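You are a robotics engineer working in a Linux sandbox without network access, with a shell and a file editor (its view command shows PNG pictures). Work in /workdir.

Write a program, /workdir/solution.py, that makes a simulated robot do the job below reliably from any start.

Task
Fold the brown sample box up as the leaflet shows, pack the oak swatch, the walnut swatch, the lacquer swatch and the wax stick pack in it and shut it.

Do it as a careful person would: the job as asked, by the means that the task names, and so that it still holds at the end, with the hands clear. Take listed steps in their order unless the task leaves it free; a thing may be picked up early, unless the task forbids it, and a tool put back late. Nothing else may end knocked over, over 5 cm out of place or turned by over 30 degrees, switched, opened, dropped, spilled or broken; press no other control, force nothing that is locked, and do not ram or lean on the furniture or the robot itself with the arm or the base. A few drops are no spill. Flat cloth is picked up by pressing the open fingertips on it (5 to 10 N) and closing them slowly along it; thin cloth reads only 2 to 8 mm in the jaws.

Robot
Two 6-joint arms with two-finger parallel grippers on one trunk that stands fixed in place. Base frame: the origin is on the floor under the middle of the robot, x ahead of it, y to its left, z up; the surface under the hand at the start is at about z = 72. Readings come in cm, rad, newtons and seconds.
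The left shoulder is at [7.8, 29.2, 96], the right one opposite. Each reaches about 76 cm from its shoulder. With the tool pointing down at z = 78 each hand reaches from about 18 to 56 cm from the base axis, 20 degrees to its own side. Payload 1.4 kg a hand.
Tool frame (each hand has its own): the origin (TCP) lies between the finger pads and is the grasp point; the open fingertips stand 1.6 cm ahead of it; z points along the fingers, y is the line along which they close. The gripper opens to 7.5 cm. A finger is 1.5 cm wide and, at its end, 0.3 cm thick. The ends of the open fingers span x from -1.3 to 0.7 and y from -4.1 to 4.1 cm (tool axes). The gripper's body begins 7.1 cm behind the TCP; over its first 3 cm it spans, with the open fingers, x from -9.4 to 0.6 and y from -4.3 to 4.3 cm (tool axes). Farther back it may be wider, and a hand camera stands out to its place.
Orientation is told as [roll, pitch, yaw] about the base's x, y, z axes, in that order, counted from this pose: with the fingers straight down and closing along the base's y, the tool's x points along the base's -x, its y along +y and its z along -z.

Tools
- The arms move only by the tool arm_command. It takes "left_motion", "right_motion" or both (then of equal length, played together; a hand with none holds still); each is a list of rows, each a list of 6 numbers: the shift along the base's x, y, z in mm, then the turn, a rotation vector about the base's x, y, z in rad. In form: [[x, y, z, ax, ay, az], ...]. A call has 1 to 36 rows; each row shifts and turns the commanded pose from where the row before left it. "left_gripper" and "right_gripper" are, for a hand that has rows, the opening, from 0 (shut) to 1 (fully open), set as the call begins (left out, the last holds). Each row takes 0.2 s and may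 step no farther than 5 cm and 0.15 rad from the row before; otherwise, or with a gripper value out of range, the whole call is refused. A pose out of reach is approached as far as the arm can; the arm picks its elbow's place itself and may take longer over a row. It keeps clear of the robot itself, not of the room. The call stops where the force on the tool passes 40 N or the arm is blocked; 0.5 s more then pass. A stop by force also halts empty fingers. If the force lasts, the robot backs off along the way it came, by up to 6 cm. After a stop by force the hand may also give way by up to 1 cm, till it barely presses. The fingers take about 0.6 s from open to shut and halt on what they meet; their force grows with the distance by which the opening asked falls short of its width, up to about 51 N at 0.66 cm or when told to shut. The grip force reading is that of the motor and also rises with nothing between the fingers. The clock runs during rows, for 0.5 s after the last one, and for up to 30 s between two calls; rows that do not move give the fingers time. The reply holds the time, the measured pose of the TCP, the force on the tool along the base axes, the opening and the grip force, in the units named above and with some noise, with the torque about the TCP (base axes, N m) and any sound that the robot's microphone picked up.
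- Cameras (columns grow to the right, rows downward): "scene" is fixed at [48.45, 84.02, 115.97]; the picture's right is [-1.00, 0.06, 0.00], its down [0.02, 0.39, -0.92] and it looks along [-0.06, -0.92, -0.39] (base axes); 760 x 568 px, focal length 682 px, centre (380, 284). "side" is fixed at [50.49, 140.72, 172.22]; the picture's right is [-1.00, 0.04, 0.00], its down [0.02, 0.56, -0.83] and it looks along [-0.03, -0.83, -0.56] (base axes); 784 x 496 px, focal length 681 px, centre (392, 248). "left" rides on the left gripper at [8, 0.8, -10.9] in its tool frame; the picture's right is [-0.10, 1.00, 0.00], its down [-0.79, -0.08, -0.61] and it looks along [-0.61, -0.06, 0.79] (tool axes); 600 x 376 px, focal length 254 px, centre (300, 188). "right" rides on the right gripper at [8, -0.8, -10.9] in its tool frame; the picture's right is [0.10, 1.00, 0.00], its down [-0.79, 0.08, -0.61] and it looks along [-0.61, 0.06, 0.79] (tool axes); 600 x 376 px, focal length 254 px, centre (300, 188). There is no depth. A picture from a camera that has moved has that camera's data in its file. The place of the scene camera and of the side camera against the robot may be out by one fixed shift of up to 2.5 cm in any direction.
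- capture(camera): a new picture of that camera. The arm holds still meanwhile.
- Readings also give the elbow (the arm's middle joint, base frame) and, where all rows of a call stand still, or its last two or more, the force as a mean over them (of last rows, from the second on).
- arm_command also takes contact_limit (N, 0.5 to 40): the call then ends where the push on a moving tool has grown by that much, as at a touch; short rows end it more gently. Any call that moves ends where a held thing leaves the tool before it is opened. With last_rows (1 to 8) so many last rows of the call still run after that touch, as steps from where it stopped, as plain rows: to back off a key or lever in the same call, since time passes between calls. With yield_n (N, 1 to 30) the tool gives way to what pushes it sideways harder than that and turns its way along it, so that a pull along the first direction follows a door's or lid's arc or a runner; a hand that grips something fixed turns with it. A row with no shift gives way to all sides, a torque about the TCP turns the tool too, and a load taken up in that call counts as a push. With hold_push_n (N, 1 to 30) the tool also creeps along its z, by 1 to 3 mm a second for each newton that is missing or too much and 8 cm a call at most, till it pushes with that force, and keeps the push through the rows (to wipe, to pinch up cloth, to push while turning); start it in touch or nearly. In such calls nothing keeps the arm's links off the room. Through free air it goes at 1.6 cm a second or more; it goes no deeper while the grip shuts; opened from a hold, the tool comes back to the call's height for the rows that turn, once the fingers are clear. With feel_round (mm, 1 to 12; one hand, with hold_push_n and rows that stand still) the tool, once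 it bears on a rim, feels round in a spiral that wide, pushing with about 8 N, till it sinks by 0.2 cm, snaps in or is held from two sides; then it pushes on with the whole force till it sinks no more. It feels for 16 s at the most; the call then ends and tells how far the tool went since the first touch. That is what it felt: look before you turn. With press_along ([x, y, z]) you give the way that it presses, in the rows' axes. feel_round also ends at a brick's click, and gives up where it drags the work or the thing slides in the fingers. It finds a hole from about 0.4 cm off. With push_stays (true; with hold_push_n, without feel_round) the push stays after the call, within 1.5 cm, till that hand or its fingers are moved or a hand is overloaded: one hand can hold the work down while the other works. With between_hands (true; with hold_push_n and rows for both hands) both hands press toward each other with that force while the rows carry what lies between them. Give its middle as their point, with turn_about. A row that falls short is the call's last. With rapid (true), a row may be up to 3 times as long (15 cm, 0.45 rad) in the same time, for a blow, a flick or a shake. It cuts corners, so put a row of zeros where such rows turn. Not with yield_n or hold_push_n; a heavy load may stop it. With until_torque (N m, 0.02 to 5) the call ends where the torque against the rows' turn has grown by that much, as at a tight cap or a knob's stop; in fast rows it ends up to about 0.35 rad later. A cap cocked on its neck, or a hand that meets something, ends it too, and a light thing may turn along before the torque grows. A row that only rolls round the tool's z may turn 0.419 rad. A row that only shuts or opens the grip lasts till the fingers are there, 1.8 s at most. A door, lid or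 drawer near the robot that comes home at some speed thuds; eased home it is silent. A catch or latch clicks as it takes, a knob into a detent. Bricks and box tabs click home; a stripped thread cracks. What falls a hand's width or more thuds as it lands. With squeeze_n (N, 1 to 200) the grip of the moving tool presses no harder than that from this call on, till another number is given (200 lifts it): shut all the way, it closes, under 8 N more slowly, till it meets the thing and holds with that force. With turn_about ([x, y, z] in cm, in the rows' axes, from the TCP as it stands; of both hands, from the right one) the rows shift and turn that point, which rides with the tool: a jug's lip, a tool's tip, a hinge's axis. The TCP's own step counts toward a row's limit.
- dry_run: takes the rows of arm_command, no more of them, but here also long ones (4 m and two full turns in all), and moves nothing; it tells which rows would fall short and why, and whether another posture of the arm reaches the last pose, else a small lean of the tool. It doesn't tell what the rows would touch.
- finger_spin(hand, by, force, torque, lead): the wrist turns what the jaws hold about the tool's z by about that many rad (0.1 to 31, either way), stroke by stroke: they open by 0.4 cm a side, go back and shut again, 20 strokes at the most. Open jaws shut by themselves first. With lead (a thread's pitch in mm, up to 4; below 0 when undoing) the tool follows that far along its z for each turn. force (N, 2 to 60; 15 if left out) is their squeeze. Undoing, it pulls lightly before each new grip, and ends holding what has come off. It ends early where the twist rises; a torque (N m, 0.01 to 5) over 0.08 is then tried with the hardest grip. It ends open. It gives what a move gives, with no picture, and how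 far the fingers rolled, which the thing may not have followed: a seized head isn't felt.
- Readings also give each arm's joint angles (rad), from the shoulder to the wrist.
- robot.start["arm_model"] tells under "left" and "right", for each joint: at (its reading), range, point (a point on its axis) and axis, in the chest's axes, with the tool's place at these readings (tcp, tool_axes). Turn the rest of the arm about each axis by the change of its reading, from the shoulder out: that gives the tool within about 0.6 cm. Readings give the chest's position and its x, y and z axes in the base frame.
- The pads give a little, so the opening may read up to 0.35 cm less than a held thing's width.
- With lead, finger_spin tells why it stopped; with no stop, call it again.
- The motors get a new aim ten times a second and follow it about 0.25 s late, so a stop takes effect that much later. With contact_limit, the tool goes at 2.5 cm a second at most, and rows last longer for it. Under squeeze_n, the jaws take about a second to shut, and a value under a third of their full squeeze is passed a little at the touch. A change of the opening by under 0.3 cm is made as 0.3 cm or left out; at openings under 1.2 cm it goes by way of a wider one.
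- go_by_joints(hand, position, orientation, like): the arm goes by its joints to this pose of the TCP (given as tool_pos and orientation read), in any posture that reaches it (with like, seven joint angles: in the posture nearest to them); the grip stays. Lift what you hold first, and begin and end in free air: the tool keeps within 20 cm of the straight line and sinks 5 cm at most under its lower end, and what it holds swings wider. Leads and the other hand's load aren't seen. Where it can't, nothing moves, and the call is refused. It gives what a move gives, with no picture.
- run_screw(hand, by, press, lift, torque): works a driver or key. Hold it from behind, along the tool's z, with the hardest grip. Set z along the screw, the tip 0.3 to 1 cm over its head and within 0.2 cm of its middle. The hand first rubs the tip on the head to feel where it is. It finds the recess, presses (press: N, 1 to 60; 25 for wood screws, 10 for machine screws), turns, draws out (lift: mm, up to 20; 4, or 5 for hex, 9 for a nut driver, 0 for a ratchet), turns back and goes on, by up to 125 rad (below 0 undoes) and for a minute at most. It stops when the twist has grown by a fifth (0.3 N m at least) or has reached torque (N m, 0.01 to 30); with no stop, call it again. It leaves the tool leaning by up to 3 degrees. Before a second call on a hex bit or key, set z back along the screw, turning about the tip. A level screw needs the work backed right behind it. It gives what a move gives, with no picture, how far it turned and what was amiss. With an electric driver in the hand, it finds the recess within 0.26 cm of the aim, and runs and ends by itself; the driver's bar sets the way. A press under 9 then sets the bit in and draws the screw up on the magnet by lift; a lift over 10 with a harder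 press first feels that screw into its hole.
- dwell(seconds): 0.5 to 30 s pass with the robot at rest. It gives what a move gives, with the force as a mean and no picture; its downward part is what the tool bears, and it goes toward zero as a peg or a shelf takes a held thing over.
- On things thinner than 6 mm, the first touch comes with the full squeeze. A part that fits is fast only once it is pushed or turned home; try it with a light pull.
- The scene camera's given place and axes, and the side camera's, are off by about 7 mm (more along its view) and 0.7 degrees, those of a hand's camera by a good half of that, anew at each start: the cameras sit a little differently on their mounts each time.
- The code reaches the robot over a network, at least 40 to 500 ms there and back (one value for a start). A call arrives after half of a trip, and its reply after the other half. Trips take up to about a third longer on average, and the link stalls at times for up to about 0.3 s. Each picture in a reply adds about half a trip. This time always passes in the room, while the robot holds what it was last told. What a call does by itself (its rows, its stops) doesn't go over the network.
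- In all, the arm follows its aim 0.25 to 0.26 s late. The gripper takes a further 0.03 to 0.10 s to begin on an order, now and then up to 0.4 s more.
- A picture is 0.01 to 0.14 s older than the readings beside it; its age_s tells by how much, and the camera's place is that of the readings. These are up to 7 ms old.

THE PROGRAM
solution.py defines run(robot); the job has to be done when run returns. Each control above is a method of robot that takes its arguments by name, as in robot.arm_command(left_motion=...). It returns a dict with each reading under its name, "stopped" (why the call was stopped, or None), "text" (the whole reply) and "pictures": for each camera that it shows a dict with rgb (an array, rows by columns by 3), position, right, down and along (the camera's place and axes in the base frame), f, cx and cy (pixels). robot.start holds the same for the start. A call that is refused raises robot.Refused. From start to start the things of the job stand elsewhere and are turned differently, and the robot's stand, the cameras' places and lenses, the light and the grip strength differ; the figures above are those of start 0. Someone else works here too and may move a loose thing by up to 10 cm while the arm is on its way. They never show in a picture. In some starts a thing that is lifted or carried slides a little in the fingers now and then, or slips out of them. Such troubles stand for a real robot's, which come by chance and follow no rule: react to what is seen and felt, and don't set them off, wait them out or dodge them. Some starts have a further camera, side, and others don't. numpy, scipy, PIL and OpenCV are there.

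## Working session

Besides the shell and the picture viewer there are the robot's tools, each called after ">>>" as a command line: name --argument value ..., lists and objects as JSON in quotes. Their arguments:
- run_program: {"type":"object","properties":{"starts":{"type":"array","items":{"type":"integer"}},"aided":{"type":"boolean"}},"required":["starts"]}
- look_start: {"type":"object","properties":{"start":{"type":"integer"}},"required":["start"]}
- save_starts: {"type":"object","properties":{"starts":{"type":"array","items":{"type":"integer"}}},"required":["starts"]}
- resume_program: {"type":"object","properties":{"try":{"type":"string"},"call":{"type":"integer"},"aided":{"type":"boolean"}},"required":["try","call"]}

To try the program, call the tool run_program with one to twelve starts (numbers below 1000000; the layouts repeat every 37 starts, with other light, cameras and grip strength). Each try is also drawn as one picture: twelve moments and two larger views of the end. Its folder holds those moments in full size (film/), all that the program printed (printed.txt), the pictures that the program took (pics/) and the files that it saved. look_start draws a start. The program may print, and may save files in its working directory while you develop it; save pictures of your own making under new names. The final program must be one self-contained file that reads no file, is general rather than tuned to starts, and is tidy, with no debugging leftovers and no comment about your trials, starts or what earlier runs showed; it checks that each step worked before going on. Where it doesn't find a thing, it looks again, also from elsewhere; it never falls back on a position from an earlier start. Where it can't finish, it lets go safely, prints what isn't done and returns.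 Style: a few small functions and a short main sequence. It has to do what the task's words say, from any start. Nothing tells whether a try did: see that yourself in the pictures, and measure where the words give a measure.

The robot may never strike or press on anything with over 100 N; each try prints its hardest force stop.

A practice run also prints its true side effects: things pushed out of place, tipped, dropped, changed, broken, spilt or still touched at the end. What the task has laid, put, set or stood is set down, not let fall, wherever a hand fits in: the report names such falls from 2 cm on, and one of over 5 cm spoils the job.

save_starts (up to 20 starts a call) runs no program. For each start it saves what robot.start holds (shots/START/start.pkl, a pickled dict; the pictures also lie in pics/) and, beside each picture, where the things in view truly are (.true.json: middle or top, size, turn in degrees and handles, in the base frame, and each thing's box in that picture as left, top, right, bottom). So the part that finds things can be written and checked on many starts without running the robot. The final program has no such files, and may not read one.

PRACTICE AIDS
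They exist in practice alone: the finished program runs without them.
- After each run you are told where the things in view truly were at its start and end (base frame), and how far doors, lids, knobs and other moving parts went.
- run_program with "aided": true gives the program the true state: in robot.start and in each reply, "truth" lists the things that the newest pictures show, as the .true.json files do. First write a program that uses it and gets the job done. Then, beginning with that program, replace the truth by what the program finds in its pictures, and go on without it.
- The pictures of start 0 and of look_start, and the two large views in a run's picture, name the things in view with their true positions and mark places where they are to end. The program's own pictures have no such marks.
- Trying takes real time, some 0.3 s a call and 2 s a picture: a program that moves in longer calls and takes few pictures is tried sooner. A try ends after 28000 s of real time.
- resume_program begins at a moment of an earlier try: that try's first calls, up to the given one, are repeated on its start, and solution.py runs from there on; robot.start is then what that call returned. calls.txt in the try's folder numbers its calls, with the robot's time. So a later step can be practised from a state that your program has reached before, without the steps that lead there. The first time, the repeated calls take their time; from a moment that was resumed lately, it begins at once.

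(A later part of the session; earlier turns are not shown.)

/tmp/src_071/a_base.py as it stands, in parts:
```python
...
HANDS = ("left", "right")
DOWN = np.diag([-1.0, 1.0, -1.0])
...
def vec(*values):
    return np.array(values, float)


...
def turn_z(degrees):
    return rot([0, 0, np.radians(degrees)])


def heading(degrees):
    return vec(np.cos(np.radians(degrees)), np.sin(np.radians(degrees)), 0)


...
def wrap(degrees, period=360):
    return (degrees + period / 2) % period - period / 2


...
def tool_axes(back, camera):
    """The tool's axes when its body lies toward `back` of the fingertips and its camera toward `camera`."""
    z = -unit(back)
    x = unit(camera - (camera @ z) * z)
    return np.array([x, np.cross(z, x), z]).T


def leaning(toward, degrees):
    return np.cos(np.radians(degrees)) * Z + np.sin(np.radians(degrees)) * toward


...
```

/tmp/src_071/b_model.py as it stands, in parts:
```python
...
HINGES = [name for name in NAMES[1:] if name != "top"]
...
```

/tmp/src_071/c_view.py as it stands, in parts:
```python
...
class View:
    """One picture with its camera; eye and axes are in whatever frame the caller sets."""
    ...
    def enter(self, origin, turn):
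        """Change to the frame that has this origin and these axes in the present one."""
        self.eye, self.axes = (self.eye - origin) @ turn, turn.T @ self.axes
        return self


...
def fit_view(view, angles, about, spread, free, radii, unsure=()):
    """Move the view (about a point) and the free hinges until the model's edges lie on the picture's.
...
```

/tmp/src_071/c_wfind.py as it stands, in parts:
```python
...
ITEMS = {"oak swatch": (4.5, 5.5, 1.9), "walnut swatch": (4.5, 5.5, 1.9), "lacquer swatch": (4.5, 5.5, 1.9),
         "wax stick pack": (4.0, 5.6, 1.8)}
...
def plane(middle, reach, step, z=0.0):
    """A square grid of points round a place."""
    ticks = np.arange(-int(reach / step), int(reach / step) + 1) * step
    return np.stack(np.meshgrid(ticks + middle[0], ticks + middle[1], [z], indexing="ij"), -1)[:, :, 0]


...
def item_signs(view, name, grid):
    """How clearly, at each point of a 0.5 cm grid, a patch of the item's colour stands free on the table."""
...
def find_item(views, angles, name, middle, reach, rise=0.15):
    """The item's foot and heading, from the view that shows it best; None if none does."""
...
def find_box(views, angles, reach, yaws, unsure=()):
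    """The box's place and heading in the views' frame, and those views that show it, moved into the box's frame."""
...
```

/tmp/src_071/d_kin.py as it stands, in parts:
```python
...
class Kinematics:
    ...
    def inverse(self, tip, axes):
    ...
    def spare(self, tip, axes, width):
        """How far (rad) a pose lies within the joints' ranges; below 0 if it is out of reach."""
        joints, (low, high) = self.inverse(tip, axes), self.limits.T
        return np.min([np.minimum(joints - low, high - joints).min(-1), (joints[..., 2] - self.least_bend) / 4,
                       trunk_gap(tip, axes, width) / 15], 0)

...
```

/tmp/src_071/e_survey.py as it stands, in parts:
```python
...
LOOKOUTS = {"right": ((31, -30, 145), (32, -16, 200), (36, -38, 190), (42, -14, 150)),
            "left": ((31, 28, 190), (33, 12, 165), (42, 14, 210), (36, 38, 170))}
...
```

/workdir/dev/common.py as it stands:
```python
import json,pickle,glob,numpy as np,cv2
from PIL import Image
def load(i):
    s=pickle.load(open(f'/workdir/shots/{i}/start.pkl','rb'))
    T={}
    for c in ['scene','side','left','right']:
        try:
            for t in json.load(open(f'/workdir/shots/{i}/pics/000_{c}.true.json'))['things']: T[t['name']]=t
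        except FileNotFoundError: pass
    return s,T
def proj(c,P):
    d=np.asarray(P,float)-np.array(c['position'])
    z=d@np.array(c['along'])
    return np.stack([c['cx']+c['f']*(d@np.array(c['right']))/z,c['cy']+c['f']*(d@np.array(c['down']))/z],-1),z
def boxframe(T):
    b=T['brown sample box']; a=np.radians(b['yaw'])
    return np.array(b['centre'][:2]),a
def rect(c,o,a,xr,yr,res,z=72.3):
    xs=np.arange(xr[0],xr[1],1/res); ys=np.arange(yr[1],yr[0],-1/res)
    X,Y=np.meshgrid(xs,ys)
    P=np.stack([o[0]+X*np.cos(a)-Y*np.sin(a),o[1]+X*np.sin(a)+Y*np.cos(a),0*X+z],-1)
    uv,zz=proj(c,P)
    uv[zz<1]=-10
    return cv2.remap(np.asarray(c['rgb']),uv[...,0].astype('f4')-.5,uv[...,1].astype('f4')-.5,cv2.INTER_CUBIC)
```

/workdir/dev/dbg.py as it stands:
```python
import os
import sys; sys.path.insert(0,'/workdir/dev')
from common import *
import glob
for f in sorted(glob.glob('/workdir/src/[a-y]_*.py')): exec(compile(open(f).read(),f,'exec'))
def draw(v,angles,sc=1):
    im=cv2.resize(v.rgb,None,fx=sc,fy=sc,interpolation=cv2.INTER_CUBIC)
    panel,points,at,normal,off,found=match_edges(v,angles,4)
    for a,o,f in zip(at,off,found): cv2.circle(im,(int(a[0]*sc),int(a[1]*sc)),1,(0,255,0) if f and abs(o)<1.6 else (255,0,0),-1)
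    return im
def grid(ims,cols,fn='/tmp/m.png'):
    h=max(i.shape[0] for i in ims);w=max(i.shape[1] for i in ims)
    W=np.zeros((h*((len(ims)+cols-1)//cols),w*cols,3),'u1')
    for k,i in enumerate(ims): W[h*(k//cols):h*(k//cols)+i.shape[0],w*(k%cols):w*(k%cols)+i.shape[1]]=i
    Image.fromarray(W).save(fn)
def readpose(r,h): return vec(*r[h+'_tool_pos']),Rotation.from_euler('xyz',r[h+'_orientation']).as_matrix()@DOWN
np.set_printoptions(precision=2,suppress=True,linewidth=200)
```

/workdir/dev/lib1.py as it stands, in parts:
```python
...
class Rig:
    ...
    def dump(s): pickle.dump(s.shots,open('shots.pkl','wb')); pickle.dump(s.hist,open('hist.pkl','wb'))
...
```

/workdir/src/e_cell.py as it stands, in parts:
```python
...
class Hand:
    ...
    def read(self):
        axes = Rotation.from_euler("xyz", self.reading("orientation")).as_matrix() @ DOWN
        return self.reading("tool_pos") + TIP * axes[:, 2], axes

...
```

```bash
cd /workdir; python3 - <<'E'
exec(open('/workdir/dev/dbg.py').read())
import json,collections
D=collections.defaultdict(list)
for s in range(37):
    S,T=load(s)
    for n,t in T.items():
        if 'sample box' in n or n in ITEMS: continue
        D[n].append((s,t))
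for n,v in D.items():
    t=v[0][1]; print(n,len(v),{k:t[k] for k in t if k in('centre','top','size','yaw')})
S,T=load(0)
K={h:Kinematics(S,h) for h in HANDS}
for h in HANDS:
    for x,y,t in LOOKOUTS[h]:
        print(h,x,y,t,K[h].spare(vec(x,y,102),tool_axes(leaning(heading(t),8),heading(t)),7.5).round(2),K[h].inverse(vec(x,y,102),tool_axes(leaning(heading(t),8),heading(t))))
for p in ((27,33,98),(22,40,99),(20,44,99),(24,42,100)):
    print(p,K['left'].spare(vec(*p),DOWN,7.5),K['left'].inverse(vec(*p),DOWN))
E
cat runs/071_start12/log.txt | head -20 | cut -c1-200
```

```text
leaflet 2 {'centre': [68.2, 11.9, 85.3], 'size': [42.0, 19.3, 26.5], 'yaw': -94.0}
watch pillow 1 {'centre': [7.1, -59.4, 73.9], 'size': [7.2, 5.0, 3.8], 'yaw': -45.0}
left 31 28 190 0.12 [ 0.06 -0.03  1.61  1.42  1.6   0.24]
left 33 12 165 0.08 [0.57 0.26 1.29 1.46 1.61 0.31]
left 42 14 210 -0.12 [0.38 0.59 0.8  1.66 1.68 0.9 ]
left 36 38 170 0.09 [-0.24  0.2   1.36  1.45  1.52 -0.41]
right 31 -30 145 0.1 [-0.04 -0.04  1.62  1.44  1.65  0.57]
right 32 -16 200 0.11 [0.49 0.14 1.43 1.43 1.59 0.14]
right 36 -38 190 0.09 [-0.24  0.2   1.36  1.45  1.52 -0.41]
right 42 -14 150 -0.12 [0.38 0.59 0.8  1.66 1.68 0.9 ]
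(27, 33, 98) 0.15408800394532585 [-0.12 -0.06  1.82  1.38  1.57 -0.12]
(22, 40, 99) 0.10176490819486639 [-0.46 -0.17  1.87  1.43  1.57 -0.46]
(20, 44, 99) 0.10429452544977313 [-0.65 -0.15  1.86  1.43  1.57 -0.65]
(24, 42, 100) 0.07448001206928745 [-0.49 -0.06  1.74  1.46  1.57 -0.49]
located 9 5 [38.06,-0.31] -144.68 boxerr [0.2,-0.2] 0.7  TRUE 
items False wal [65.7,11.5] lac [56.6,17.6] wax [70.9,-4.3]
 last):
  File "solution.py", line 2275, in run
    try: job(robot)
         ~~~^^^^^^^
  File "solution.py", line 2284, in job
    do_job(Cell(robot)); note('FINISHED',robot.n)
    ~~~~~~^^^^^^^^^^^^^
  File "solution.py", line 2192, in do_job
    survey(cell)
    ~~~~~~^^^^^^
  File "solution.py", line 1175, in survey
    locate_items(cell, views + overview(cell, (2, 3)))
                               ~~~~~~~~^^^^^^^^^^^^^^
  File "solution.py", line 1136, in overview
    hand.travel(hand.to_box((vec(x, y, TABLE + 30), tool_axes(leaning(heading(turn), 8), heading(turn)))), 7.5 * (k % 2))
    ~~~~~~~~~~~^^^^^^^^^^^^^^^^^^^^^^^^^^^^^^^^^^^^^^^^^^^^^^^^^^^^^^^^^^^^^^^^^^^^^^^^^^^^^^^^^^^^^^^^^^^^^^^^^^^^^^^^^^
  File "solution.py", line 952, in travel
    raise Failed(f"the {self.name} hand cannot reach {np.round(pose[0])}")
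```

```bash
cd /workdir; cat src/c_wfind.py; ls runs/071_start12/pics | head -20
```

```text
# ---- Finding things on the table; the views' frame has its z = 0 on the table ----

ITEMS = {"oak swatch": (4.5, 5.5, 1.9), "walnut swatch": (4.5, 5.5, 1.9), "lacquer swatch": (4.5, 5.5, 1.9),
         "wax stick pack": (4.0, 5.6, 1.8)}
CORNERS = np.array(list(product((-0.5, 0.5), (-0.5, 0.5), (0, 1))))


def plane(middle, reach, step, z=0.0):
    """A square grid of points round a place."""
    ticks = np.arange(-int(reach / step), int(reach / step) + 1) * step
    return np.stack(np.meshgrid(ticks + middle[0], ticks + middle[1], [z], indexing="ij"), -1)[:, :, 0]


def disc(radius):
    return (np.linalg.norm(plane((0, 0), radius, 1), axis=2) <= radius).astype(np.uint8)


def card_stencil(points, eye):
    """What the card covers of the table, on a 1 cm grid, as seen from the eye."""
    shadow = eye + (points - eye) * (eye[2] / np.maximum(eye[2] - points[:, 2], 5))[:, None]
    cells = np.clip(np.round(shadow[:, :2]).astype(int) + 40, 0, 80)
    stencil = np.zeros((81, 81), np.uint8)
    stencil[cells[:, 0], cells[:, 1]] = 1
    return cv2.morphologyEx(stencil, cv2.MORPH_CLOSE, np.ones((2, 2)), anchor=(0, 0))


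def search_box(views, angles, reach, yaws):
    """The places and headings, the best first, at which the card covers what is brown and leaves the table free."""
    grid, points, found = plane((0, 0), reach + 40, 1), card_points(angles), []
    evidence = [view.flat(view.card_or_table, grid).astype(np.float32) for view in views]
    for yaw in yaws:
        score = 0
        for view, seen in zip(views, evidence):
            stencil = card_stencil(points @ turn_z(yaw).T, view.eye)
            score = score + cv2.matchTemplate(seen, (2.0 * stencil - cv2.dilate(stencil, disc(3))).astype(np.float32), cv2.TM_CCORR)
        found.append((score.max(), vec(*np.unravel_index(score.argmax(), score.shape), reach) - reach, yaw))
    return [way[1:] for way in sorted(found, key=lambda way: -way[0])]


def fitted_share(counts):
    good, total = np.sum(list(counts.values()), 0)
    return good / (total + 10)


def borne_out(counts, hinge):
    """Whether a fit found the edges of the panels that turn with a hinge."""
    good, total = CARRIED[hinge] @ np.array([counts[name] for name in NAMES])
    return good >= max(8, 0.6 * total)


def register(view, angles, reach, swing, unsure=()):
    """Search round the view's frame for the box, and move the view into the box's true frame."""
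    spot, yaw = search_box([view], angles, reach, np.arange(-swing, swing + 1, 4))[0]
    view.enter(spot, turn_z(yaw))
    return fit_view(view, angles, np.zeros(3), vec(2, 2, 1.5, 3, 3, 4), {}, (16, 10, 6, 4, 3), unsure)


def item_signs(view, name, grid):
    """How clearly, at each point of a 0.5 cm grid, a patch of the item's colour stands free on the table."""
    def mean(image, kernel):
        return cv2.filter2D(view.flat(image, grid).astype(np.float32), -1, kernel / kernel.sum())

    signs = mean(view.shares[name], disc(4)) * mean(view.shares["table"], disc(11) - np.pad(disc(8), 3))
    return signs * (0.3 + 0.7 * ramp(mean(ramp(view.tints[1], 0.05, 0.12), disc(7)), 0, 0.04)) if "wax" in name else signs


def item_outline(view, name, spot, yaw):
    return cv2.convexHull(view.pixels(CORNERS * ITEMS[name] @ turn_z(yaw).T + spot).astype(np.float32))[:, 0]


def fit_item(view, name, spot, hidden, rise=0.6):
    """The item's foot and heading that best fill its patch in the picture, and how well they do."""
    box = view.pixels(CORNERS * vec(11, 11, 2) + spot)
    (left, top), (right, bottom) = np.clip([box.min(0), box.max(0) + 2], 0, view.rgb.shape[1::-1]).astype(int)
    if min(right - left, bottom - top) < 8:
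        return spot, 0, 0
    window = np.s_[top:bottom, left:right]
    warmth, green, shade = (tint[window] for tint in view.tints)
    table = np.abs(warmth) < 0.05
    warmth, glare = warmth - np.median(np.r_[0, warmth[table]]), ramp(shade - np.median(np.r_[0, shade[table]]), 0.04, 0.16)
    if "wax" in name:
        own = np.maximum(ramp(warmth, 0.01, 0.07) * ramp(warmth, 0.4, 0.3), ramp(green, 0.04, 0.1))
    elif "lacquer" in name:
        own = np.maximum(ramp(warmth, -0.05, -0.33), 0.65 * glare * ramp(warmth, 0.04, 0.01))
    else:
        own = np.maximum(ramp(warmth, 0.05, 0.33), ramp(shade, -0.5, -0.9) * (warmth > 0.03) * ("walnut" in name))
    scale = view.f / np.linalg.norm(spot - view.eye)
    own = cv2.morphologyEx((own * ~hidden[window]).astype(np.float32), cv2.MORPH_CLOSE, disc(int(0.5 * scale)))
    gain = (2 * own - 1) * ~hidden[window]
    rows, columns = np.mgrid[window] + 0.5

    def cover(pose):
        outline = item_outline(view, name, pose[:3], 20 * pose[3])
        along = unit(np.roll(outline, -1, 0) - outline)
        depth = np.min([(rows - y) * dx - (columns - x) * dy for (x, y), (dx, dy) in zip(outline, along)], 0)
        return ramp(depth, -1, 1)

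    def cost(pose):
        return -(cover(pose) * gain).sum() / scale ** 2 + 0.5 * (pose[2] / rise) ** 2

    starts = sorted((vec(*spot, yaw / 20) for yaw in range(0, 180, 15)), key=cost)
    other = min((start for start in starts if abs(wrap(20 * (start[3] - starts[0][3]), 180)) > 50), key=cost)
    best = min((minimize(cost, start, method="Nelder-Mead", options=dict(initial_simplex=start + np.r_[np.zeros((1, 4)), 0.5 * np.eye(4)], xatol=0.02, fatol=0.02))
                for start in (starts[0], other)), key=lambda result: result.fun)
    return best.x[:3], 20 * best.x[3], (cover(best.x) * gain).sum() / cv2.contourArea(item_outline(view, name, best.x[:3], 20 * best.x[3]))


def robot_parts(view):
    """The pixels of the black parts that reach into the picture from below."""
    _, labels = cv2.connectedComponents((view.tints[2] < -1.05).astype(np.uint8))
    return cv2.dilate(np.isin(labels, labels[-1][labels[-1] > 0]).astype(np.uint8), disc(3))


def hidden_parts(view, angles):
    """The pixels in which the card or the robot's black parts stand."""
    return cv2.dilate(card_mask(view, angles), disc(3)) | robot_parts(view) > 0


def find_item(views, angles, name, middle, reach, rise=0.15):
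    """The item's foot and heading, from the view that shows it best; None if none does."""
    grid = plane(middle, reach, 0.5, 1.5)
    signs = np.array([item_signs(view, name, grid) for view in views])
    total = sum(cv2.dilate(sign, disc(2)) + 0.3 * sign for sign in signs) - 0.004 * np.linalg.norm(grid - middle, axis=2)
    best, found = np.unravel_index(total.argmax(), total.shape), []
    for view, sign in zip(views, signs):
        sign = sign * (np.linalg.norm(grid - grid[best], axis=2) < 2)
        if sign.max() > 0.3:
            spot, yaw, fill = fit_item(view, name, grid[np.unravel_index(sign.argmax(), sign.shape)] * vec(1, 1, 0), hidden_parts(view, angles), rise)
            if fill > 0.25:
                found.append((sign.max() * fill * (view.f / np.linalg.norm(spot - view.eye)) ** 0.3, spot, yaw))
    return max(found, key=lambda way: way[0])[1:] if found else None


def find_box(views, angles, reach, yaws, unsure=()):
    """The box's place and heading in the views' frame, and those views that show it, moved into the box's frame."""
    ways, found = search_box(views, angles, reach, yaws), []
    for spot, yaw in [ways[0]] + [way for way in ways if abs(wrap(way[1] - ways[0][1])) > 90][:1]:
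        moved = [copy(view).enter(spot, turn_z(yaw)) for view in views]
        shares = np.array([fitted_share(register(view, angles, 5, 8, unsure)) for view in moved])
        found.append((shares.sum(), [(old, new) for old, new, share in zip(views, moved, shares) if share > max(0.4, shares.max() - 0.35)], yaw))
    _, pairs, yaw = max(found, key=lambda way: way[0])
    if not pairs:
        raise Failed("the box was not found")
    steadiest = [pair for pair in pairs if not pair[0].hand] or pairs
    yaw += np.median([wrap(bearing(old.axes @ new.axes[0]) - yaw) for old, new in steadiest])
    return np.median([old.eye - turn_z(yaw) @ new.eye for old, new in pairs], 0) * vec(1, 1, 0), yaw, [new for _, new in pairs]


class Table:
    """A map, in the base frame, of where the table top is free and where something stands on it."""
    GRID = plane((45, 0), 75, 1)

    def __init__(self):
        self.free = self.clear = self.room = self.heights = self.fixed = np.zeros(self.GRID.shape[:2])

    def measure(self, views, origin, turn, covered):
        """Make the map from views in the box's frame; the table counts as free under the covered points."""
        grid = (self.GRID - origin * vec(1, 1, 0)) @ turn
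        votes = 0
        for view in views:
            shown = view.flat(1.0 - robot_parts(view), grid) > 0.9
            votes = votes + shown * (ramp(view.flat(view.shares["table"], grid), 0.3, 0.7) - 0.4)
        seen = cv2.morphologyEx((votes > 0.05).astype(np.uint8), cv2.MORPH_OPEN, disc(1))
        cells = self.cells(covered @ turn.T + origin)
        seen = cv2.morphologyEx(seen | cv2.dilate(self.marked(cells), disc(1)), cv2.MORPH_CLOSE, disc(2))
        labels = cv2.connectedComponents(seen)[1]
        seen = labels == labels[self.cells(origin)]
        taken = ~seen & (np.cumsum(seen, 0) > 12)
        self.free = distance_transform_edt(seen)
        self.clear = distance_transform_edt(~taken) - distance_transform_edt(taken)
        self.fixed = np.clip(6 * (1.5 - self.clear), 0, 28)

    def lay_out(self, spots):
        """Enter the items that lie at these spots."""
        apart = np.min([np.linalg.norm((self.GRID - spot)[..., :2], axis=2) for spot in [*spots, -999 * X]], 0)
        self.heights, self.room = np.maximum(self.fixed, 2.8 * (apart < 4.2)), np.minimum(self.clear, apart - 5.5)

    @contextmanager
    def ignoring_items(self):
        heights, self.heights = self.heights, self.fixed
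        try:
            yield
        finally:
            self.heights = heights

    def meets(self, points):
        """Which of these points lie in something that stands on the table."""
        heights = self.heights[self.cells(points)]
        return (heights > 0) & (points[..., 2] < TABLE + heights)

    def cells(self, points):
        cells = np.clip(np.round(points[..., :2] - self.GRID[0, 0, :2]).astype(int), 0, len(self.GRID) - 1)
        return cells[..., 0], cells[..., 1]

    def marked(self, cells):
        marks = np.zeros(self.GRID.shape[:2], np.uint8)
        marks[cells] = 1
        return marks


def fit_hinges(view, angles, tip, spread, doubts, vague):
    """Fit a view without the vague hinges, then seek those that it shows, then fit all together."""
    counts = fit_view(view, angles, tip, spread, {}, (24, 16, 10, 6, 4), vague)
    for name in vague:
        good, total = counts[name]
        if doubts[name] > 5 or good < 0.7 * total - 2:
            scan_hinge([view], angles, name, doubts[name])
    return fit_view(view, angles, tip, spread / 2, {name: min(doubts[name], 6) for name in doubts}, (8, 6, 4, 3))


def fit_close(view, angles, tip, slid, doubts):
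    """Fit a hand camera's view and the hinges in doubt to the box, in up to three ways.

    Returns the best fit's view and angles, and how many of each panel's edge points it found.
    """
    spread, fits = vec(0.5 + slid, 0.5 + slid, 0.5, 2, 2, 3 + 2 * slid), []
    for least, reach in ((5, 0), (0, 0), (0, 6)):
        moved, found = copy(view), dict(angles)
        if reach:
            spot, yaw = search_box([view], angles, reach, range(-12, 13, 4))[0]
            moved.enter(spot, turn_z(yaw))
        counts = fit_hinges(moved, found, tip, spread, doubts, [name for name in HINGES if doubts.get(name, 0) > least])
        cost = surprise(np.linalg.norm(moved.eye - view.eye), 0.7 + slid) + sum(surprise(found[name] - angles[name], doubts[name]) for name in doubts)
        fits.append((support(moved, found, 1) - cost, moved, found, counts))
        if fitted_share(counts) > 0.8:
            break
    return max(fits, key=lambda fit: fit[0])[1:]


000_left.json
000_left.png
000_right.json
000_right.png
000_scene.json
000_scene.png
000_side.json
000_side.png
003_left.json
003_left.png
004_right.json
004_right.png
008_left.json
008_left.png
009_right.json
009_right.png
010_scene.json
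010_scene.png
```

```bash
cd /workdir; python3 - <<'E'
from PIL import Image
d='runs/071_start12/pics/'
ims=[Image.open(d+n+'.png').convert('RGB') for n in('003_left','008_left','004_right','010_scene')]
W=Image.new('RGB',(1200,376*2))
for k,i in enumerate(ims): W.paste(i.resize((600,376)) if k<3 else i.resize((503,376)),(600*(k%2),376*(k//2)))
W.save('/tmp/m.png')
E
```

```text
(no output)
```

View /tmp/m.png

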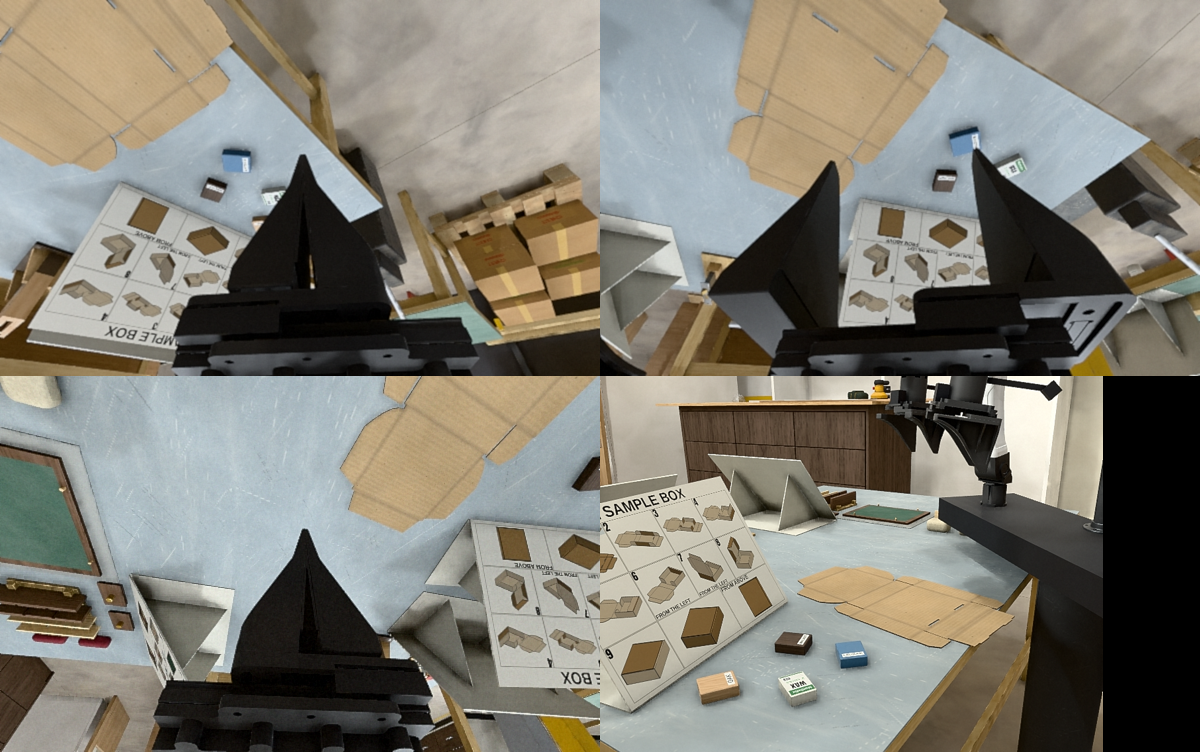

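```bash
cd /workdir; cat runs/071_start12/pics/010_scene.json | head -c 600; echo; ls -la runs/071_start12/pics | head; python3 - <<'E'
exec(open('/workdir/dev/dbg.py').read())
S,T=load(12)
for n in ITEMS: print(n,T[n]['centre'] if n in T else None)
print(T['brown sample box']['centre'],T['brown sample box']['yaw'], S['pictures']['scene']['position'])
E
ls -d /workdir/runs/071* | head -3; ls /workdir/runs/071_start12; head -c 1500 runs/071_start12/printed.txt
```

```text
{"position": [70.82, 86.56, 114.25], "right": [-0.9752, 0.2212, 0.0], "down": [0.0742, 0.3272, -0.942], "along": [-0.2083, -0.9187, -0.3355], "f": 719.8, "cx": 380.0, "cy": 284.0, "age_s": 0.072}
total 3804
drwxr-xr-x 2 agent agent   4096 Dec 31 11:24 .
drwxr-xr-x 4 agent agent   4096 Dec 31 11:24 ..
-rw-r--r-- 1 agent agent    196 Jan  1  1970 000_left.json
-rw-r--r-- 1 agent agent 308712 Jan  1  1970 000_left.png
-rw-r--r-- 1 agent agent    195 Jan  1  1970 000_right.json
-rw-r--r-- 1 agent agent 362840 Jan  1  1970 000_right.png
-rw-r--r-- 1 agent agent    195 Jan  1  1970 000_scene.json
-rw-r--r-- 1 agent agent 623443 Jan  1  1970 000_scene.png
-rw-r--r-- 1 agent agent    194 Jan  1  1970 000_side.json
oak swatch [77.6, 22.1, 72.9]
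walnut swatch [65.1, 11.2, 72.9]
lacquer swatch [56.1, 17.3, 72.9]
wax stick pack [66.0, 25.2, 72.9]
[37.8, -0.3, 72.1] -144.0 [ 70.82  86.56 114.25]
/workdir/runs/071_start0
/workdir/runs/071_start10
/workdir/runs/071_start12
calls.txt
cps.pkl
film
film.png
hist.pkl
log.txt
looks.pkl
pics
printed.txt
solution.py
```

```bash
cd /workdir; cat src/c_view.py; ls dev/*.py | tr '\n' ' '
```

```text
# ---- Pictures ----

class View:
    """One picture with its camera; eye and axes are in whatever frame the caller sets."""

    def __init__(self, picture, hand=None):
        self.rgb, self.hand = np.asarray(picture["rgb"]), hand
        self.eye = vec(*picture["position"])
        u, _, v = np.linalg.svd(np.array([picture["right"], picture["down"], picture["along"]]).T)
        self.axes = u @ v
        self.f, self.centre = picture["f"], vec(picture["cx"], picture["cy"])
        colour = self.rgb.astype(np.float32)
        self.brown = cv2.GaussianBlur(colour[..., 0] - colour[..., 2], (0, 0), 0.6)
        red = cv2.GaussianBlur(np.log(colour[..., 0] + 15), (0, 0), 0.6)
        self.flutes = cv2.GaussianBlur(cv2.morphologyEx(red, cv2.MORPH_BLACKHAT, np.ones((7, 7))), (0, 0), 1.0)
        self.level = max(float(np.percentile(self.brown, 97)), 25.0)
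        bright = colour.max(2)
        dark = (bright < 0.42 * np.percentile(bright, 90)) & (self.brown < 0.22 * self.level)
        thick = cv2.morphologyEx(dark.astype(np.uint8), cv2.MORPH_OPEN, np.ones((9, 9)))
        self.masked = cv2.dilate(thick, np.ones((9, 9)))

    @cached_property
    def tints(self):
        """Each pixel's warmth, greenness and brightness (as logarithms) against the table, the coolest large surface."""
        red, green, blue = np.log(cv2.GaussianBlur(self.rgb.astype(np.float32), (0, 0), 0.8) + 8).transpose(2, 0, 1)
        tints = np.array([red - blue, green - (red + blue) / 2, (red + green + blue) / 3])
        lit = tints[2] > np.percentile(tints[2], 90) - 0.8
        counts = gaussian_filter1d(np.histogram(tints[0][lit], 200, (-1, 1))[0].astype(float), 1.5)
        first = np.argmax(counts > 0.2 * counts.max())
        table = lit & (np.abs(tints[0] + 1 - (first + np.argmax(counts[first:first + 8]) + 0.5) / 100) < 0.03)
        return tints - np.median(tints[:, table], 1)[:, None, None]

    @cached_property
    def shares(self):
        """How well each pixel fits the colour of the table, of the card and of each item."""
        warmth, green, shade = self.tints
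        lit = ramp(shade, -1.25, -0.95)
        return {"table": ramp(np.abs(warmth), 0.08, 0.045) * lit, "card": ramp(warmth, 0.28, 0.42) * lit,
                "oak swatch": ramp(warmth, 0.15, 0.35) * ramp(shade, -0.55, -0.3),
                "walnut swatch": ramp(warmth, 0.08, 0.2) * ramp(shade, -0.3, -0.55) * ramp(shade, -1.7, -1.35),
                "lacquer swatch": ramp(warmth, -0.1, -0.25),
                "wax stick pack": np.maximum(ramp(warmth, 0.02, 0.06) * ramp(warmth, 0.3, 0.2), ramp(green, 0.04, 0.1)) * ramp(shade, -0.9, -0.6)}

    @cached_property
    def card_or_table(self):
        return (self.shares["card"] - self.shares["table"]).astype(np.float32)

    def flat(self, image, points):
        """The image's values at these points; 0 where they are out of view."""
        return sample(image, self.pixels(points), 1) * ((points - self.eye) @ self.axes[:, 2] > 2)

    def pixels(self, points):
        local = (points - self.eye) @ self.axes
        return local[..., :2] / np.maximum(local[..., 2:], 0.5) * self.f + self.centre

    def rays(self, pixels):
        flat = (np.asarray(pixels, float) - self.centre) / self.f
        return np.concatenate([flat, np.ones_like(flat[..., :1])], -1) @ self.axes.T

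    def on_plane(self, pixels, z):
        rays = self.rays(pixels)
        return self.eye + rays * ((z - self.eye[2]) / rays[..., 2])[..., None]

    def shift(self, step, about):
        turn = rot(step[3:])
        self.eye, self.axes = about + turn @ (self.eye - about) + step[:3], turn @ self.axes

    def enter(self, origin, turn):
        """Change to the frame that has this origin and these axes in the present one."""
        self.eye, self.axes = (self.eye - origin) @ turn, turn.T @ self.axes
        return self


def sample(image, pixels, order=1, outside=0.0):
    return map_coordinates(image, [pixels[..., 1] - 0.5, pixels[..., 0] - 0.5], order=order, cval=outside)


def edge_profiles(view, angles, radius):
    """How strongly brown ends at each offset across each edge that the model predicts."""
    panel, points, along, across, fluted = visible_edges(angles, view.eye)
    at = view.pixels(points)
    tangent = unit(view.pixels(points + 0.05 * along) - at)
    normal = np.c_[tangent[:, 1], -tangent[:, 0]]
    normal *= np.sign(((view.pixels(points + 0.05 * across) - at) * normal).sum(1))[:, None]
    keep = (sample(view.masked, at, 0, 1) == 0) & ((points - view.eye) @ view.axes[:, 2] > 2)
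    panel, points, at, normal, tangent, fluted = (each[keep] for each in (panel, points, at, normal, tangent, fluted))
    offsets = np.arange(-radius - 1, radius + 1.01, 0.5)
    line = at[:, None] + offsets[None, :, None] * normal[:, None]
    values = sum(sample(view.brown, line + k * tangent[:, None]) for k in (-1.5, 0, 1.5)) / 3
    drop = (values[:, :-4] - values[:, 4:]) / view.level
    drop[fluted] = 0.8 * np.max([sample(view.flutes, line[fluted, 2:-2] + k * tangent[fluted, None]) for k in (-4, -2, 0, 2, 4)], 0) - 0.08
    drop *= sample(view.masked, line[:, 2:-2], 0, 1) == 0
    return panel, points, at, normal, offsets[2:-2], np.clip(drop, 0, None)


def match_edges(view, angles, radius):
    panel, points, at, normal, offsets, drop = edge_profiles(view, angles, radius)
    score = np.minimum(drop, 0.3 + 0.3 * drop) * (1 - 0.5 * (offsets / (radius + 0.5)) ** 2)
    best = score.argmax(1)
    near = np.abs(offsets[None] - offsets[best][:, None]) <= 1.0
    weights = near * drop ** 2 + 1e-9 * near
    return panel, points, at, normal, (weights * offsets).sum(1) / weights.sum(1), drop[np.arange(len(best)), best] > 0.1


def fit_view(view, angles, about, spread, free, radii, unsure=()):
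    """Move the view (about a point) and the free hinges until the model's edges lie on the picture's.

    spread: how far the view may be off (three in cm, three in degrees); free: the same for hinges.
    The panels that hang on the unsure hinges are left out.
    """
    prior = 1 / np.r_[spread[:3], np.radians(spread[3:]), np.radians(list(free.values()))] ** 2
    total = np.zeros(len(prior))
    for radius in radii:
        panel, points, at, normal, offset, found = match_edges(view, angles, radius)
        for name in unsure:
            found &= ~CARRIED[name][panel]
        if found.sum() < 8:
            break
        frames = panel_frames(angles)
        motions = [np.broadcast_to(-axis, points.shape) for axis in np.eye(3)]
        motions += [-np.cross(axis, points - about - total[:3]) for axis in np.eye(3)]
        for name in free:
            turn, shift = frames[name]
            _, point, out, _ = PANELS[name]
            motions.append(np.cross(turn @ vec(out[1], -out[0], 0), points - turn @ point - shift) * CARRIED[name][panel, None])
        jacobian = np.stack([((view.pixels(points + 1e-4 * m) - at) * normal).sum(1) * 1e4 for m in motions], 1)
        step, noise = np.zeros(len(prior)), max(radius / 4, 0.8)
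        for scale in (3, 2, 1.5, 1, 1, 1):
            weight = found / (1 + ((offset - jacobian @ step) / (scale * noise)) ** 2) / (2 * noise) ** 2
            step = np.linalg.solve(jacobian.T @ (jacobian * weight[:, None]) + np.diag(prior),
                                   jacobian.T @ (weight * offset) - prior * total)
        view.shift(step[:6], about + total[:3])
        for name, change in zip(free, step[6:]):
            angles[name] += np.degrees(change)
        total += step
    panel, _, _, _, offset, found = match_edges(view, angles, 4)
    good = found & (np.abs(offset) < 1.6)
    return {name: (int(good[panel == i].sum()), int((panel == i).sum())) for i, name in enumerate(NAMES)}


def card_mask(view, angles):
    """The pixels that the card covers."""
    mask = np.zeros(view.rgb.shape[:2], np.uint8)
    for name, (turn, shift) in panel_frames(angles).items():
        outline = np.c_[PANELS[name][3], np.full(len(PANELS[name][3]), CARD / 2)] @ turn.T + shift
        if ((outline - view.eye) @ view.axes[:, 2]).min() > 1:
            cv2.fillPoly(mask, [np.round(view.pixels(outline) - 0.5).astype(np.int32)], 1)
    return mask


def support(view, angles, radius):
    """How well a picture bears out these hinge angles, by the card's edges and by what it covers."""
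    edges = np.minimum(edge_profiles(view, angles, radius)[-1].max(1, initial=0), 0.3) / 0.3 - 0.3
    covered = cv2.sumElems(card_mask(view, angles) * view.card_or_table)[0]
    return edges.sum() + 0.6 * covered * (max(view.eye[2], 15) / view.f) ** 2


def surprise(change, doubt):
    return 3 * np.log1p((change / doubt) ** 2)


def scan_hinge(views, angles, name, doubt):
    """Set a hinge to the angle that the pictures bear out best; one far from the expected angle needs good proof."""
    def score(angle):
        return sum(support(view, {**angles, name: angle}, 3 if len(views) == 1 else 1.5) for view in views) - surprise(angle - angles[name], doubt)

    low, high = -45 if "ear" in name else -3, 183 if name == "inner" else 122
    tried = [angles[name] + step for step in range(-180, 181, 5) if abs(step) <= 15 + 3 * doubt and (low < angles[name] + step < high or not step)]
    angles[name] = max(max(tried, key=score) + vec(0, -3, -1.5, 1.5, 3), key=score)


def finger_tips(pictures):
    """Pixels of the two open fingertips, from pictures with different backgrounds."""
    bright = np.max([np.asarray(p["rgb"]).max(2) for p in pictures], 0).astype(np.float32)
    tips = []
    for column, lean in ((230, -1), (370, 1)):
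        patch = cv2.resize(bright[130:220, column - 45:column + 45], None, fx=4, fy=4, interpolation=cv2.INTER_LINEAR)
        seed = (330, 180 + lean * 60)
        finger = np.median(patch[seed[0] - 10:seed[0] + 10, seed[1] - 10:seed[1] + 10])
        dark = (patch < 0.55 * finger + 0.45 * np.percentile(patch[:200], 50)).astype(np.uint8)
        _, labels = cv2.connectedComponents(cv2.morphologyEx(dark, cv2.MORPH_OPEN, cv2.getStructuringElement(cv2.MORPH_ELLIPSE, (15, 15))))
        rows, columns = np.nonzero(labels == labels[seed])
        top = rows.min()
        tips.append((column - 45 + (columns[rows < top + 10].mean() + 0.5) / 4, 130 + top / 4))
    return np.array(tips)


def camera_mount(pictures, tool):
    """The hand camera's place and axes in the tool frame, set so that it sees the fingertips where they are."""
    view = View(pictures[0])
    view.eye, view.axes = (view.eye - tool[0]) @ tool[1], tool[1].T @ view.axes
    rays = unit(view.rays(finger_tips(pictures)))
    across = [np.eye(3) - np.outer(ray, ray) for ray in rays]
    tips = [vec(0.5, -3.97, TIP), vec(0.5, 3.97, TIP)]
    eye = np.linalg.solve(sum(across), sum(a @ tip for a, tip in zip(across, tips)))
    return (eye if np.linalg.norm(eye - view.eye) < 1.8 else view.eye), view.axes


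dev/common.py dev/dbg.py dev/e1.py dev/e10.py dev/e11.py dev/e2.py dev/e3.py dev/e4.py dev/e5.py dev/e6.py dev/e7.py dev/e8.py dev/e9.py dev/ed.py dev/evl.py dev/evl2.py dev/evl3.py dev/fake.py dev/far.py dev/feas.py dev/first.py dev/flexdata.py dev/flexfit.py dev/hooks.py dev/kin.py dev/lag.py dev/lib0.py dev/lib1.py dev/lib2.py dev/looks.py dev/map.py dev/map2.py dev/map3.py dev/map4.py dev/maps.py dev/mktables.py dev/mont.py dev/moved.py dev/oor.py dev/outl.py dev/pin.py dev/pinch2.py dev/pinch3.py dev/pinch4.py dev/pix.py dev/spare.py dev/surv.py dev/surv2.py dev/top.py dev/top2.py dev/x1.py dev/x10.py dev/x11.py dev/x12.py dev/x13.py dev/x14.py dev/x15.py dev/x16.py dev/x17.py dev/x18.py dev/x19.py dev/x2.py dev/x20.py dev/x3.py dev/x4.py dev/x5.py dev/x6.py dev/x7.py dev/x8.py dev/x9.py 
```

```bash
cd /workdir; cat dev/surv2.py; cat > dev/surv3.py <<'E'
# surv3.py RUN_startK... : replay the first survey from a run's pictures; compare the items with the truth
import sys,json
exec(open('/workdir/dev/dbg.py').read())
def pic(p):
    j=json.load(open(p[:-4]+'.json')); j['rgb']=np.array(Image.open(p).convert('RGB')); return j
def first_views(d):
    ps=sorted(p for p in glob.glob(d+'/pics/*.png') if not os.path.basename(p).startswith('000'))
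    k=next(i for i,p in enumerate(ps) if 'scene' in p)
    return [View(pic(p),None if 'scene' in p else 1).enter(vec(40,0,72),np.eye(3)) for p in ps[:k+1]]
def surveyed(d):
    fn='/tmp/sv_%s.pkl'%os.path.basename(d)
    if os.path.exists(fn): 
        o,t,eyes,keep=pickle.load(open(fn,'rb')); vs=first_views(d); vs=[vs[k] for k in keep]
        for v,(e,a) in zip(vs,eyes): v.eye,v.axes=e,a
        return o,t,vs
    vs=first_views(d); A=dict.fromkeys(HINGES,0.)
    for k,v in enumerate(vs): v.k=k
    spot,yaw,vs=find_box(vs,A,45,np.arange(-180,180,5))
    for v in vs: fit_view(v,A,np.zeros(3),vec(1,1,1,1,1,1),{},(4,3))
    o,t=spot+vec(40,0,72),turn_z(yaw); pickle.dump((o,t,[(v.eye,v.axes) for v in vs],[v.k for v in vs]),open(fn,'wb')); return o,t,vs
if __name__=='__main__':
  for r in sys.argv[1:]:
    d='/workdir/runs/'+r; o,t,vs=surveyed(d); A=dict.fromkeys(HINGES,0.); S,T=load(int(r.split('start')[1])%37); out=''
    for n in ITEMS:
        f=find_item(vs,A,n,np.zeros(3),65); tr=vec(*T[n]['centre'][:2],0)-vec(*T['brown sample box']['centre'][:2],0); tr=tr@turn_z(T['brown sample box']['yaw'])
        out+=' | %s %s'%(n[:3],'NONE' if not f else '%.1f %3.0f'%(np.linalg.norm((f[0]-tr)[:2]),wrap(f[1]+T['brown sample box']['yaw']-T[n]['yaw'],180)))
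        if os.environ.get('V'): out+=' '+str(np.array([item_signs(v,n,plane(tr,8,.5,1.5))[10:-10,10:-10].max() for v in vs]))
    print(r,len(vs),out)
E
V=1 python3 dev/surv3.py 071_start12
```

```text
import sys,time
exec(open('/workdir/dev/dbg.py').read())
A=dict.fromkeys(HINGES,0.); ims=[]
for d in sorted(glob.glob('/workdir/runs/054_*')):
    i=int(d.split('start')[1]); s,T=load(i); t0=time.time(); b=T['brown sample box']; o0=vec(40,0,72)
    D=pickle.load(open(d+'/survey.pkl','rb'))
    views=[View(p).enter(vec(40,0,0),np.eye(3)) for p in D['views'] if p['tag']!='side']
    spot,yaw,vs=find_box(views,A,45,range(0,360,5)); origin,turn=spot+o0,turn_z(yaw)
    out='%d box %s %.0f views %d'%(i,(origin-b['centre'])[:2].round(1),wrap(yaw-b['yaw']),len(vs)); cov=[card_points(A)]
    for name in ITEMS:
        true=(vec(*T[name]['centre'])-b['centre'])@turn_z(b['yaw']); f=find_item(vs,A,name,np.zeros(3),60)
        out+=' | %s '%name[:3]+('%.1f %.0f'%(np.linalg.norm((f[0]-true)[:2]),wrap(f[1]-T[name]['yaw']+b['yaw'],180)) if f else 'NONE')
        if f: cov.append(plane(f[0],3,.7).reshape(-1,3))
    tb=Table(vs,origin,turn,np.concatenate(cov))
    im=np.zeros((151,151,3),'u1'); im[tb.free>0]=(170,190,210); im[tb.clear<0]=(120,40,40); im[tb.marked(tb.cells(np.concatenate(cov)@turn.T+origin))>0]=(220,170,90)
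    for t in T.values():
        if 'leaflet' in t['name'] or 'stand' in t['name']: out+=' '+t['name']+str(t['centre'])
    for y in range(-60,61,20): im[:,y+75][::2]=0
    for x in range(0,100,20): im[x+30,:][::2]=0
    im=cv2.resize(im[130:30:-1,125:10:-1],None,fx=3,fy=3,interpolation=0); cv2.putText(im,str(i),(3,14),0,.5,(255,255,0),2); ims.append(im)
    print(out,'%.1fs'%(time.time()-t0),flush=True)
grid(ims,5)
071_start12 5  | oak NONE [0.18 0.   0.   0.74 0.83] | wal 0.7   1 [0.79 0.36 0.82 0.86 0.79] | lac 0.5  -1 [0.94 0.   0.92 0.   0.8 ] | wax 29.5 -60 [0.44 0.   0.71 0.   0.97]
```

```bash
cd /workdir; for d in runs/0[5-7]*; do n=$(ls $d/pics 2>/dev/null | grep -v '^000' | grep -c 'scene.png'); [ "$n" -gt 0 ] && echo -n "$(basename $d):$n "; done; echo; ls runs | grep -c 054; ls runs/054_start0 runs/054_start0/pics | head -30 | tr '\n' ' '
```

```text
054_start0:1 054_start12:1 054_start15:1 054_start21:1 054_start24:1 054_start28:1 054_start3:1 054_start32:1 054_start34:1 054_start8:1 055_start17:2 056_start17:2 057_start17:1 058_start17:1 059_start17:1 060_start17:1 061_start17:3 070_start0:6 070_start10:8 070_start12:6 070_start22:10 070_start29:11 070_start6:7 071_start0:2 071_start10:2 071_start12:1 071_start14:1 071_start17:3 071_start22:6 071_start26:3 071_start29:6 071_start3:7 071_start34:8 071_start4:4 071_start6:3 
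10
runs/054_start0: calls.txt cps.pkl film film.png hist.pkl log.txt looks.pkl pics printed.txt solution.py survey.pkl  runs/054_start0/pics: 000_left.json 000_left.png 000_right.json 000_right.png 000_scene.json 000_scene.png 000_side.json 000_side.png 003_left.json 003_left.png 004_right.json 004_right.png 005_scene.json 005_scene.png 006_side.json 006_side.png 
```

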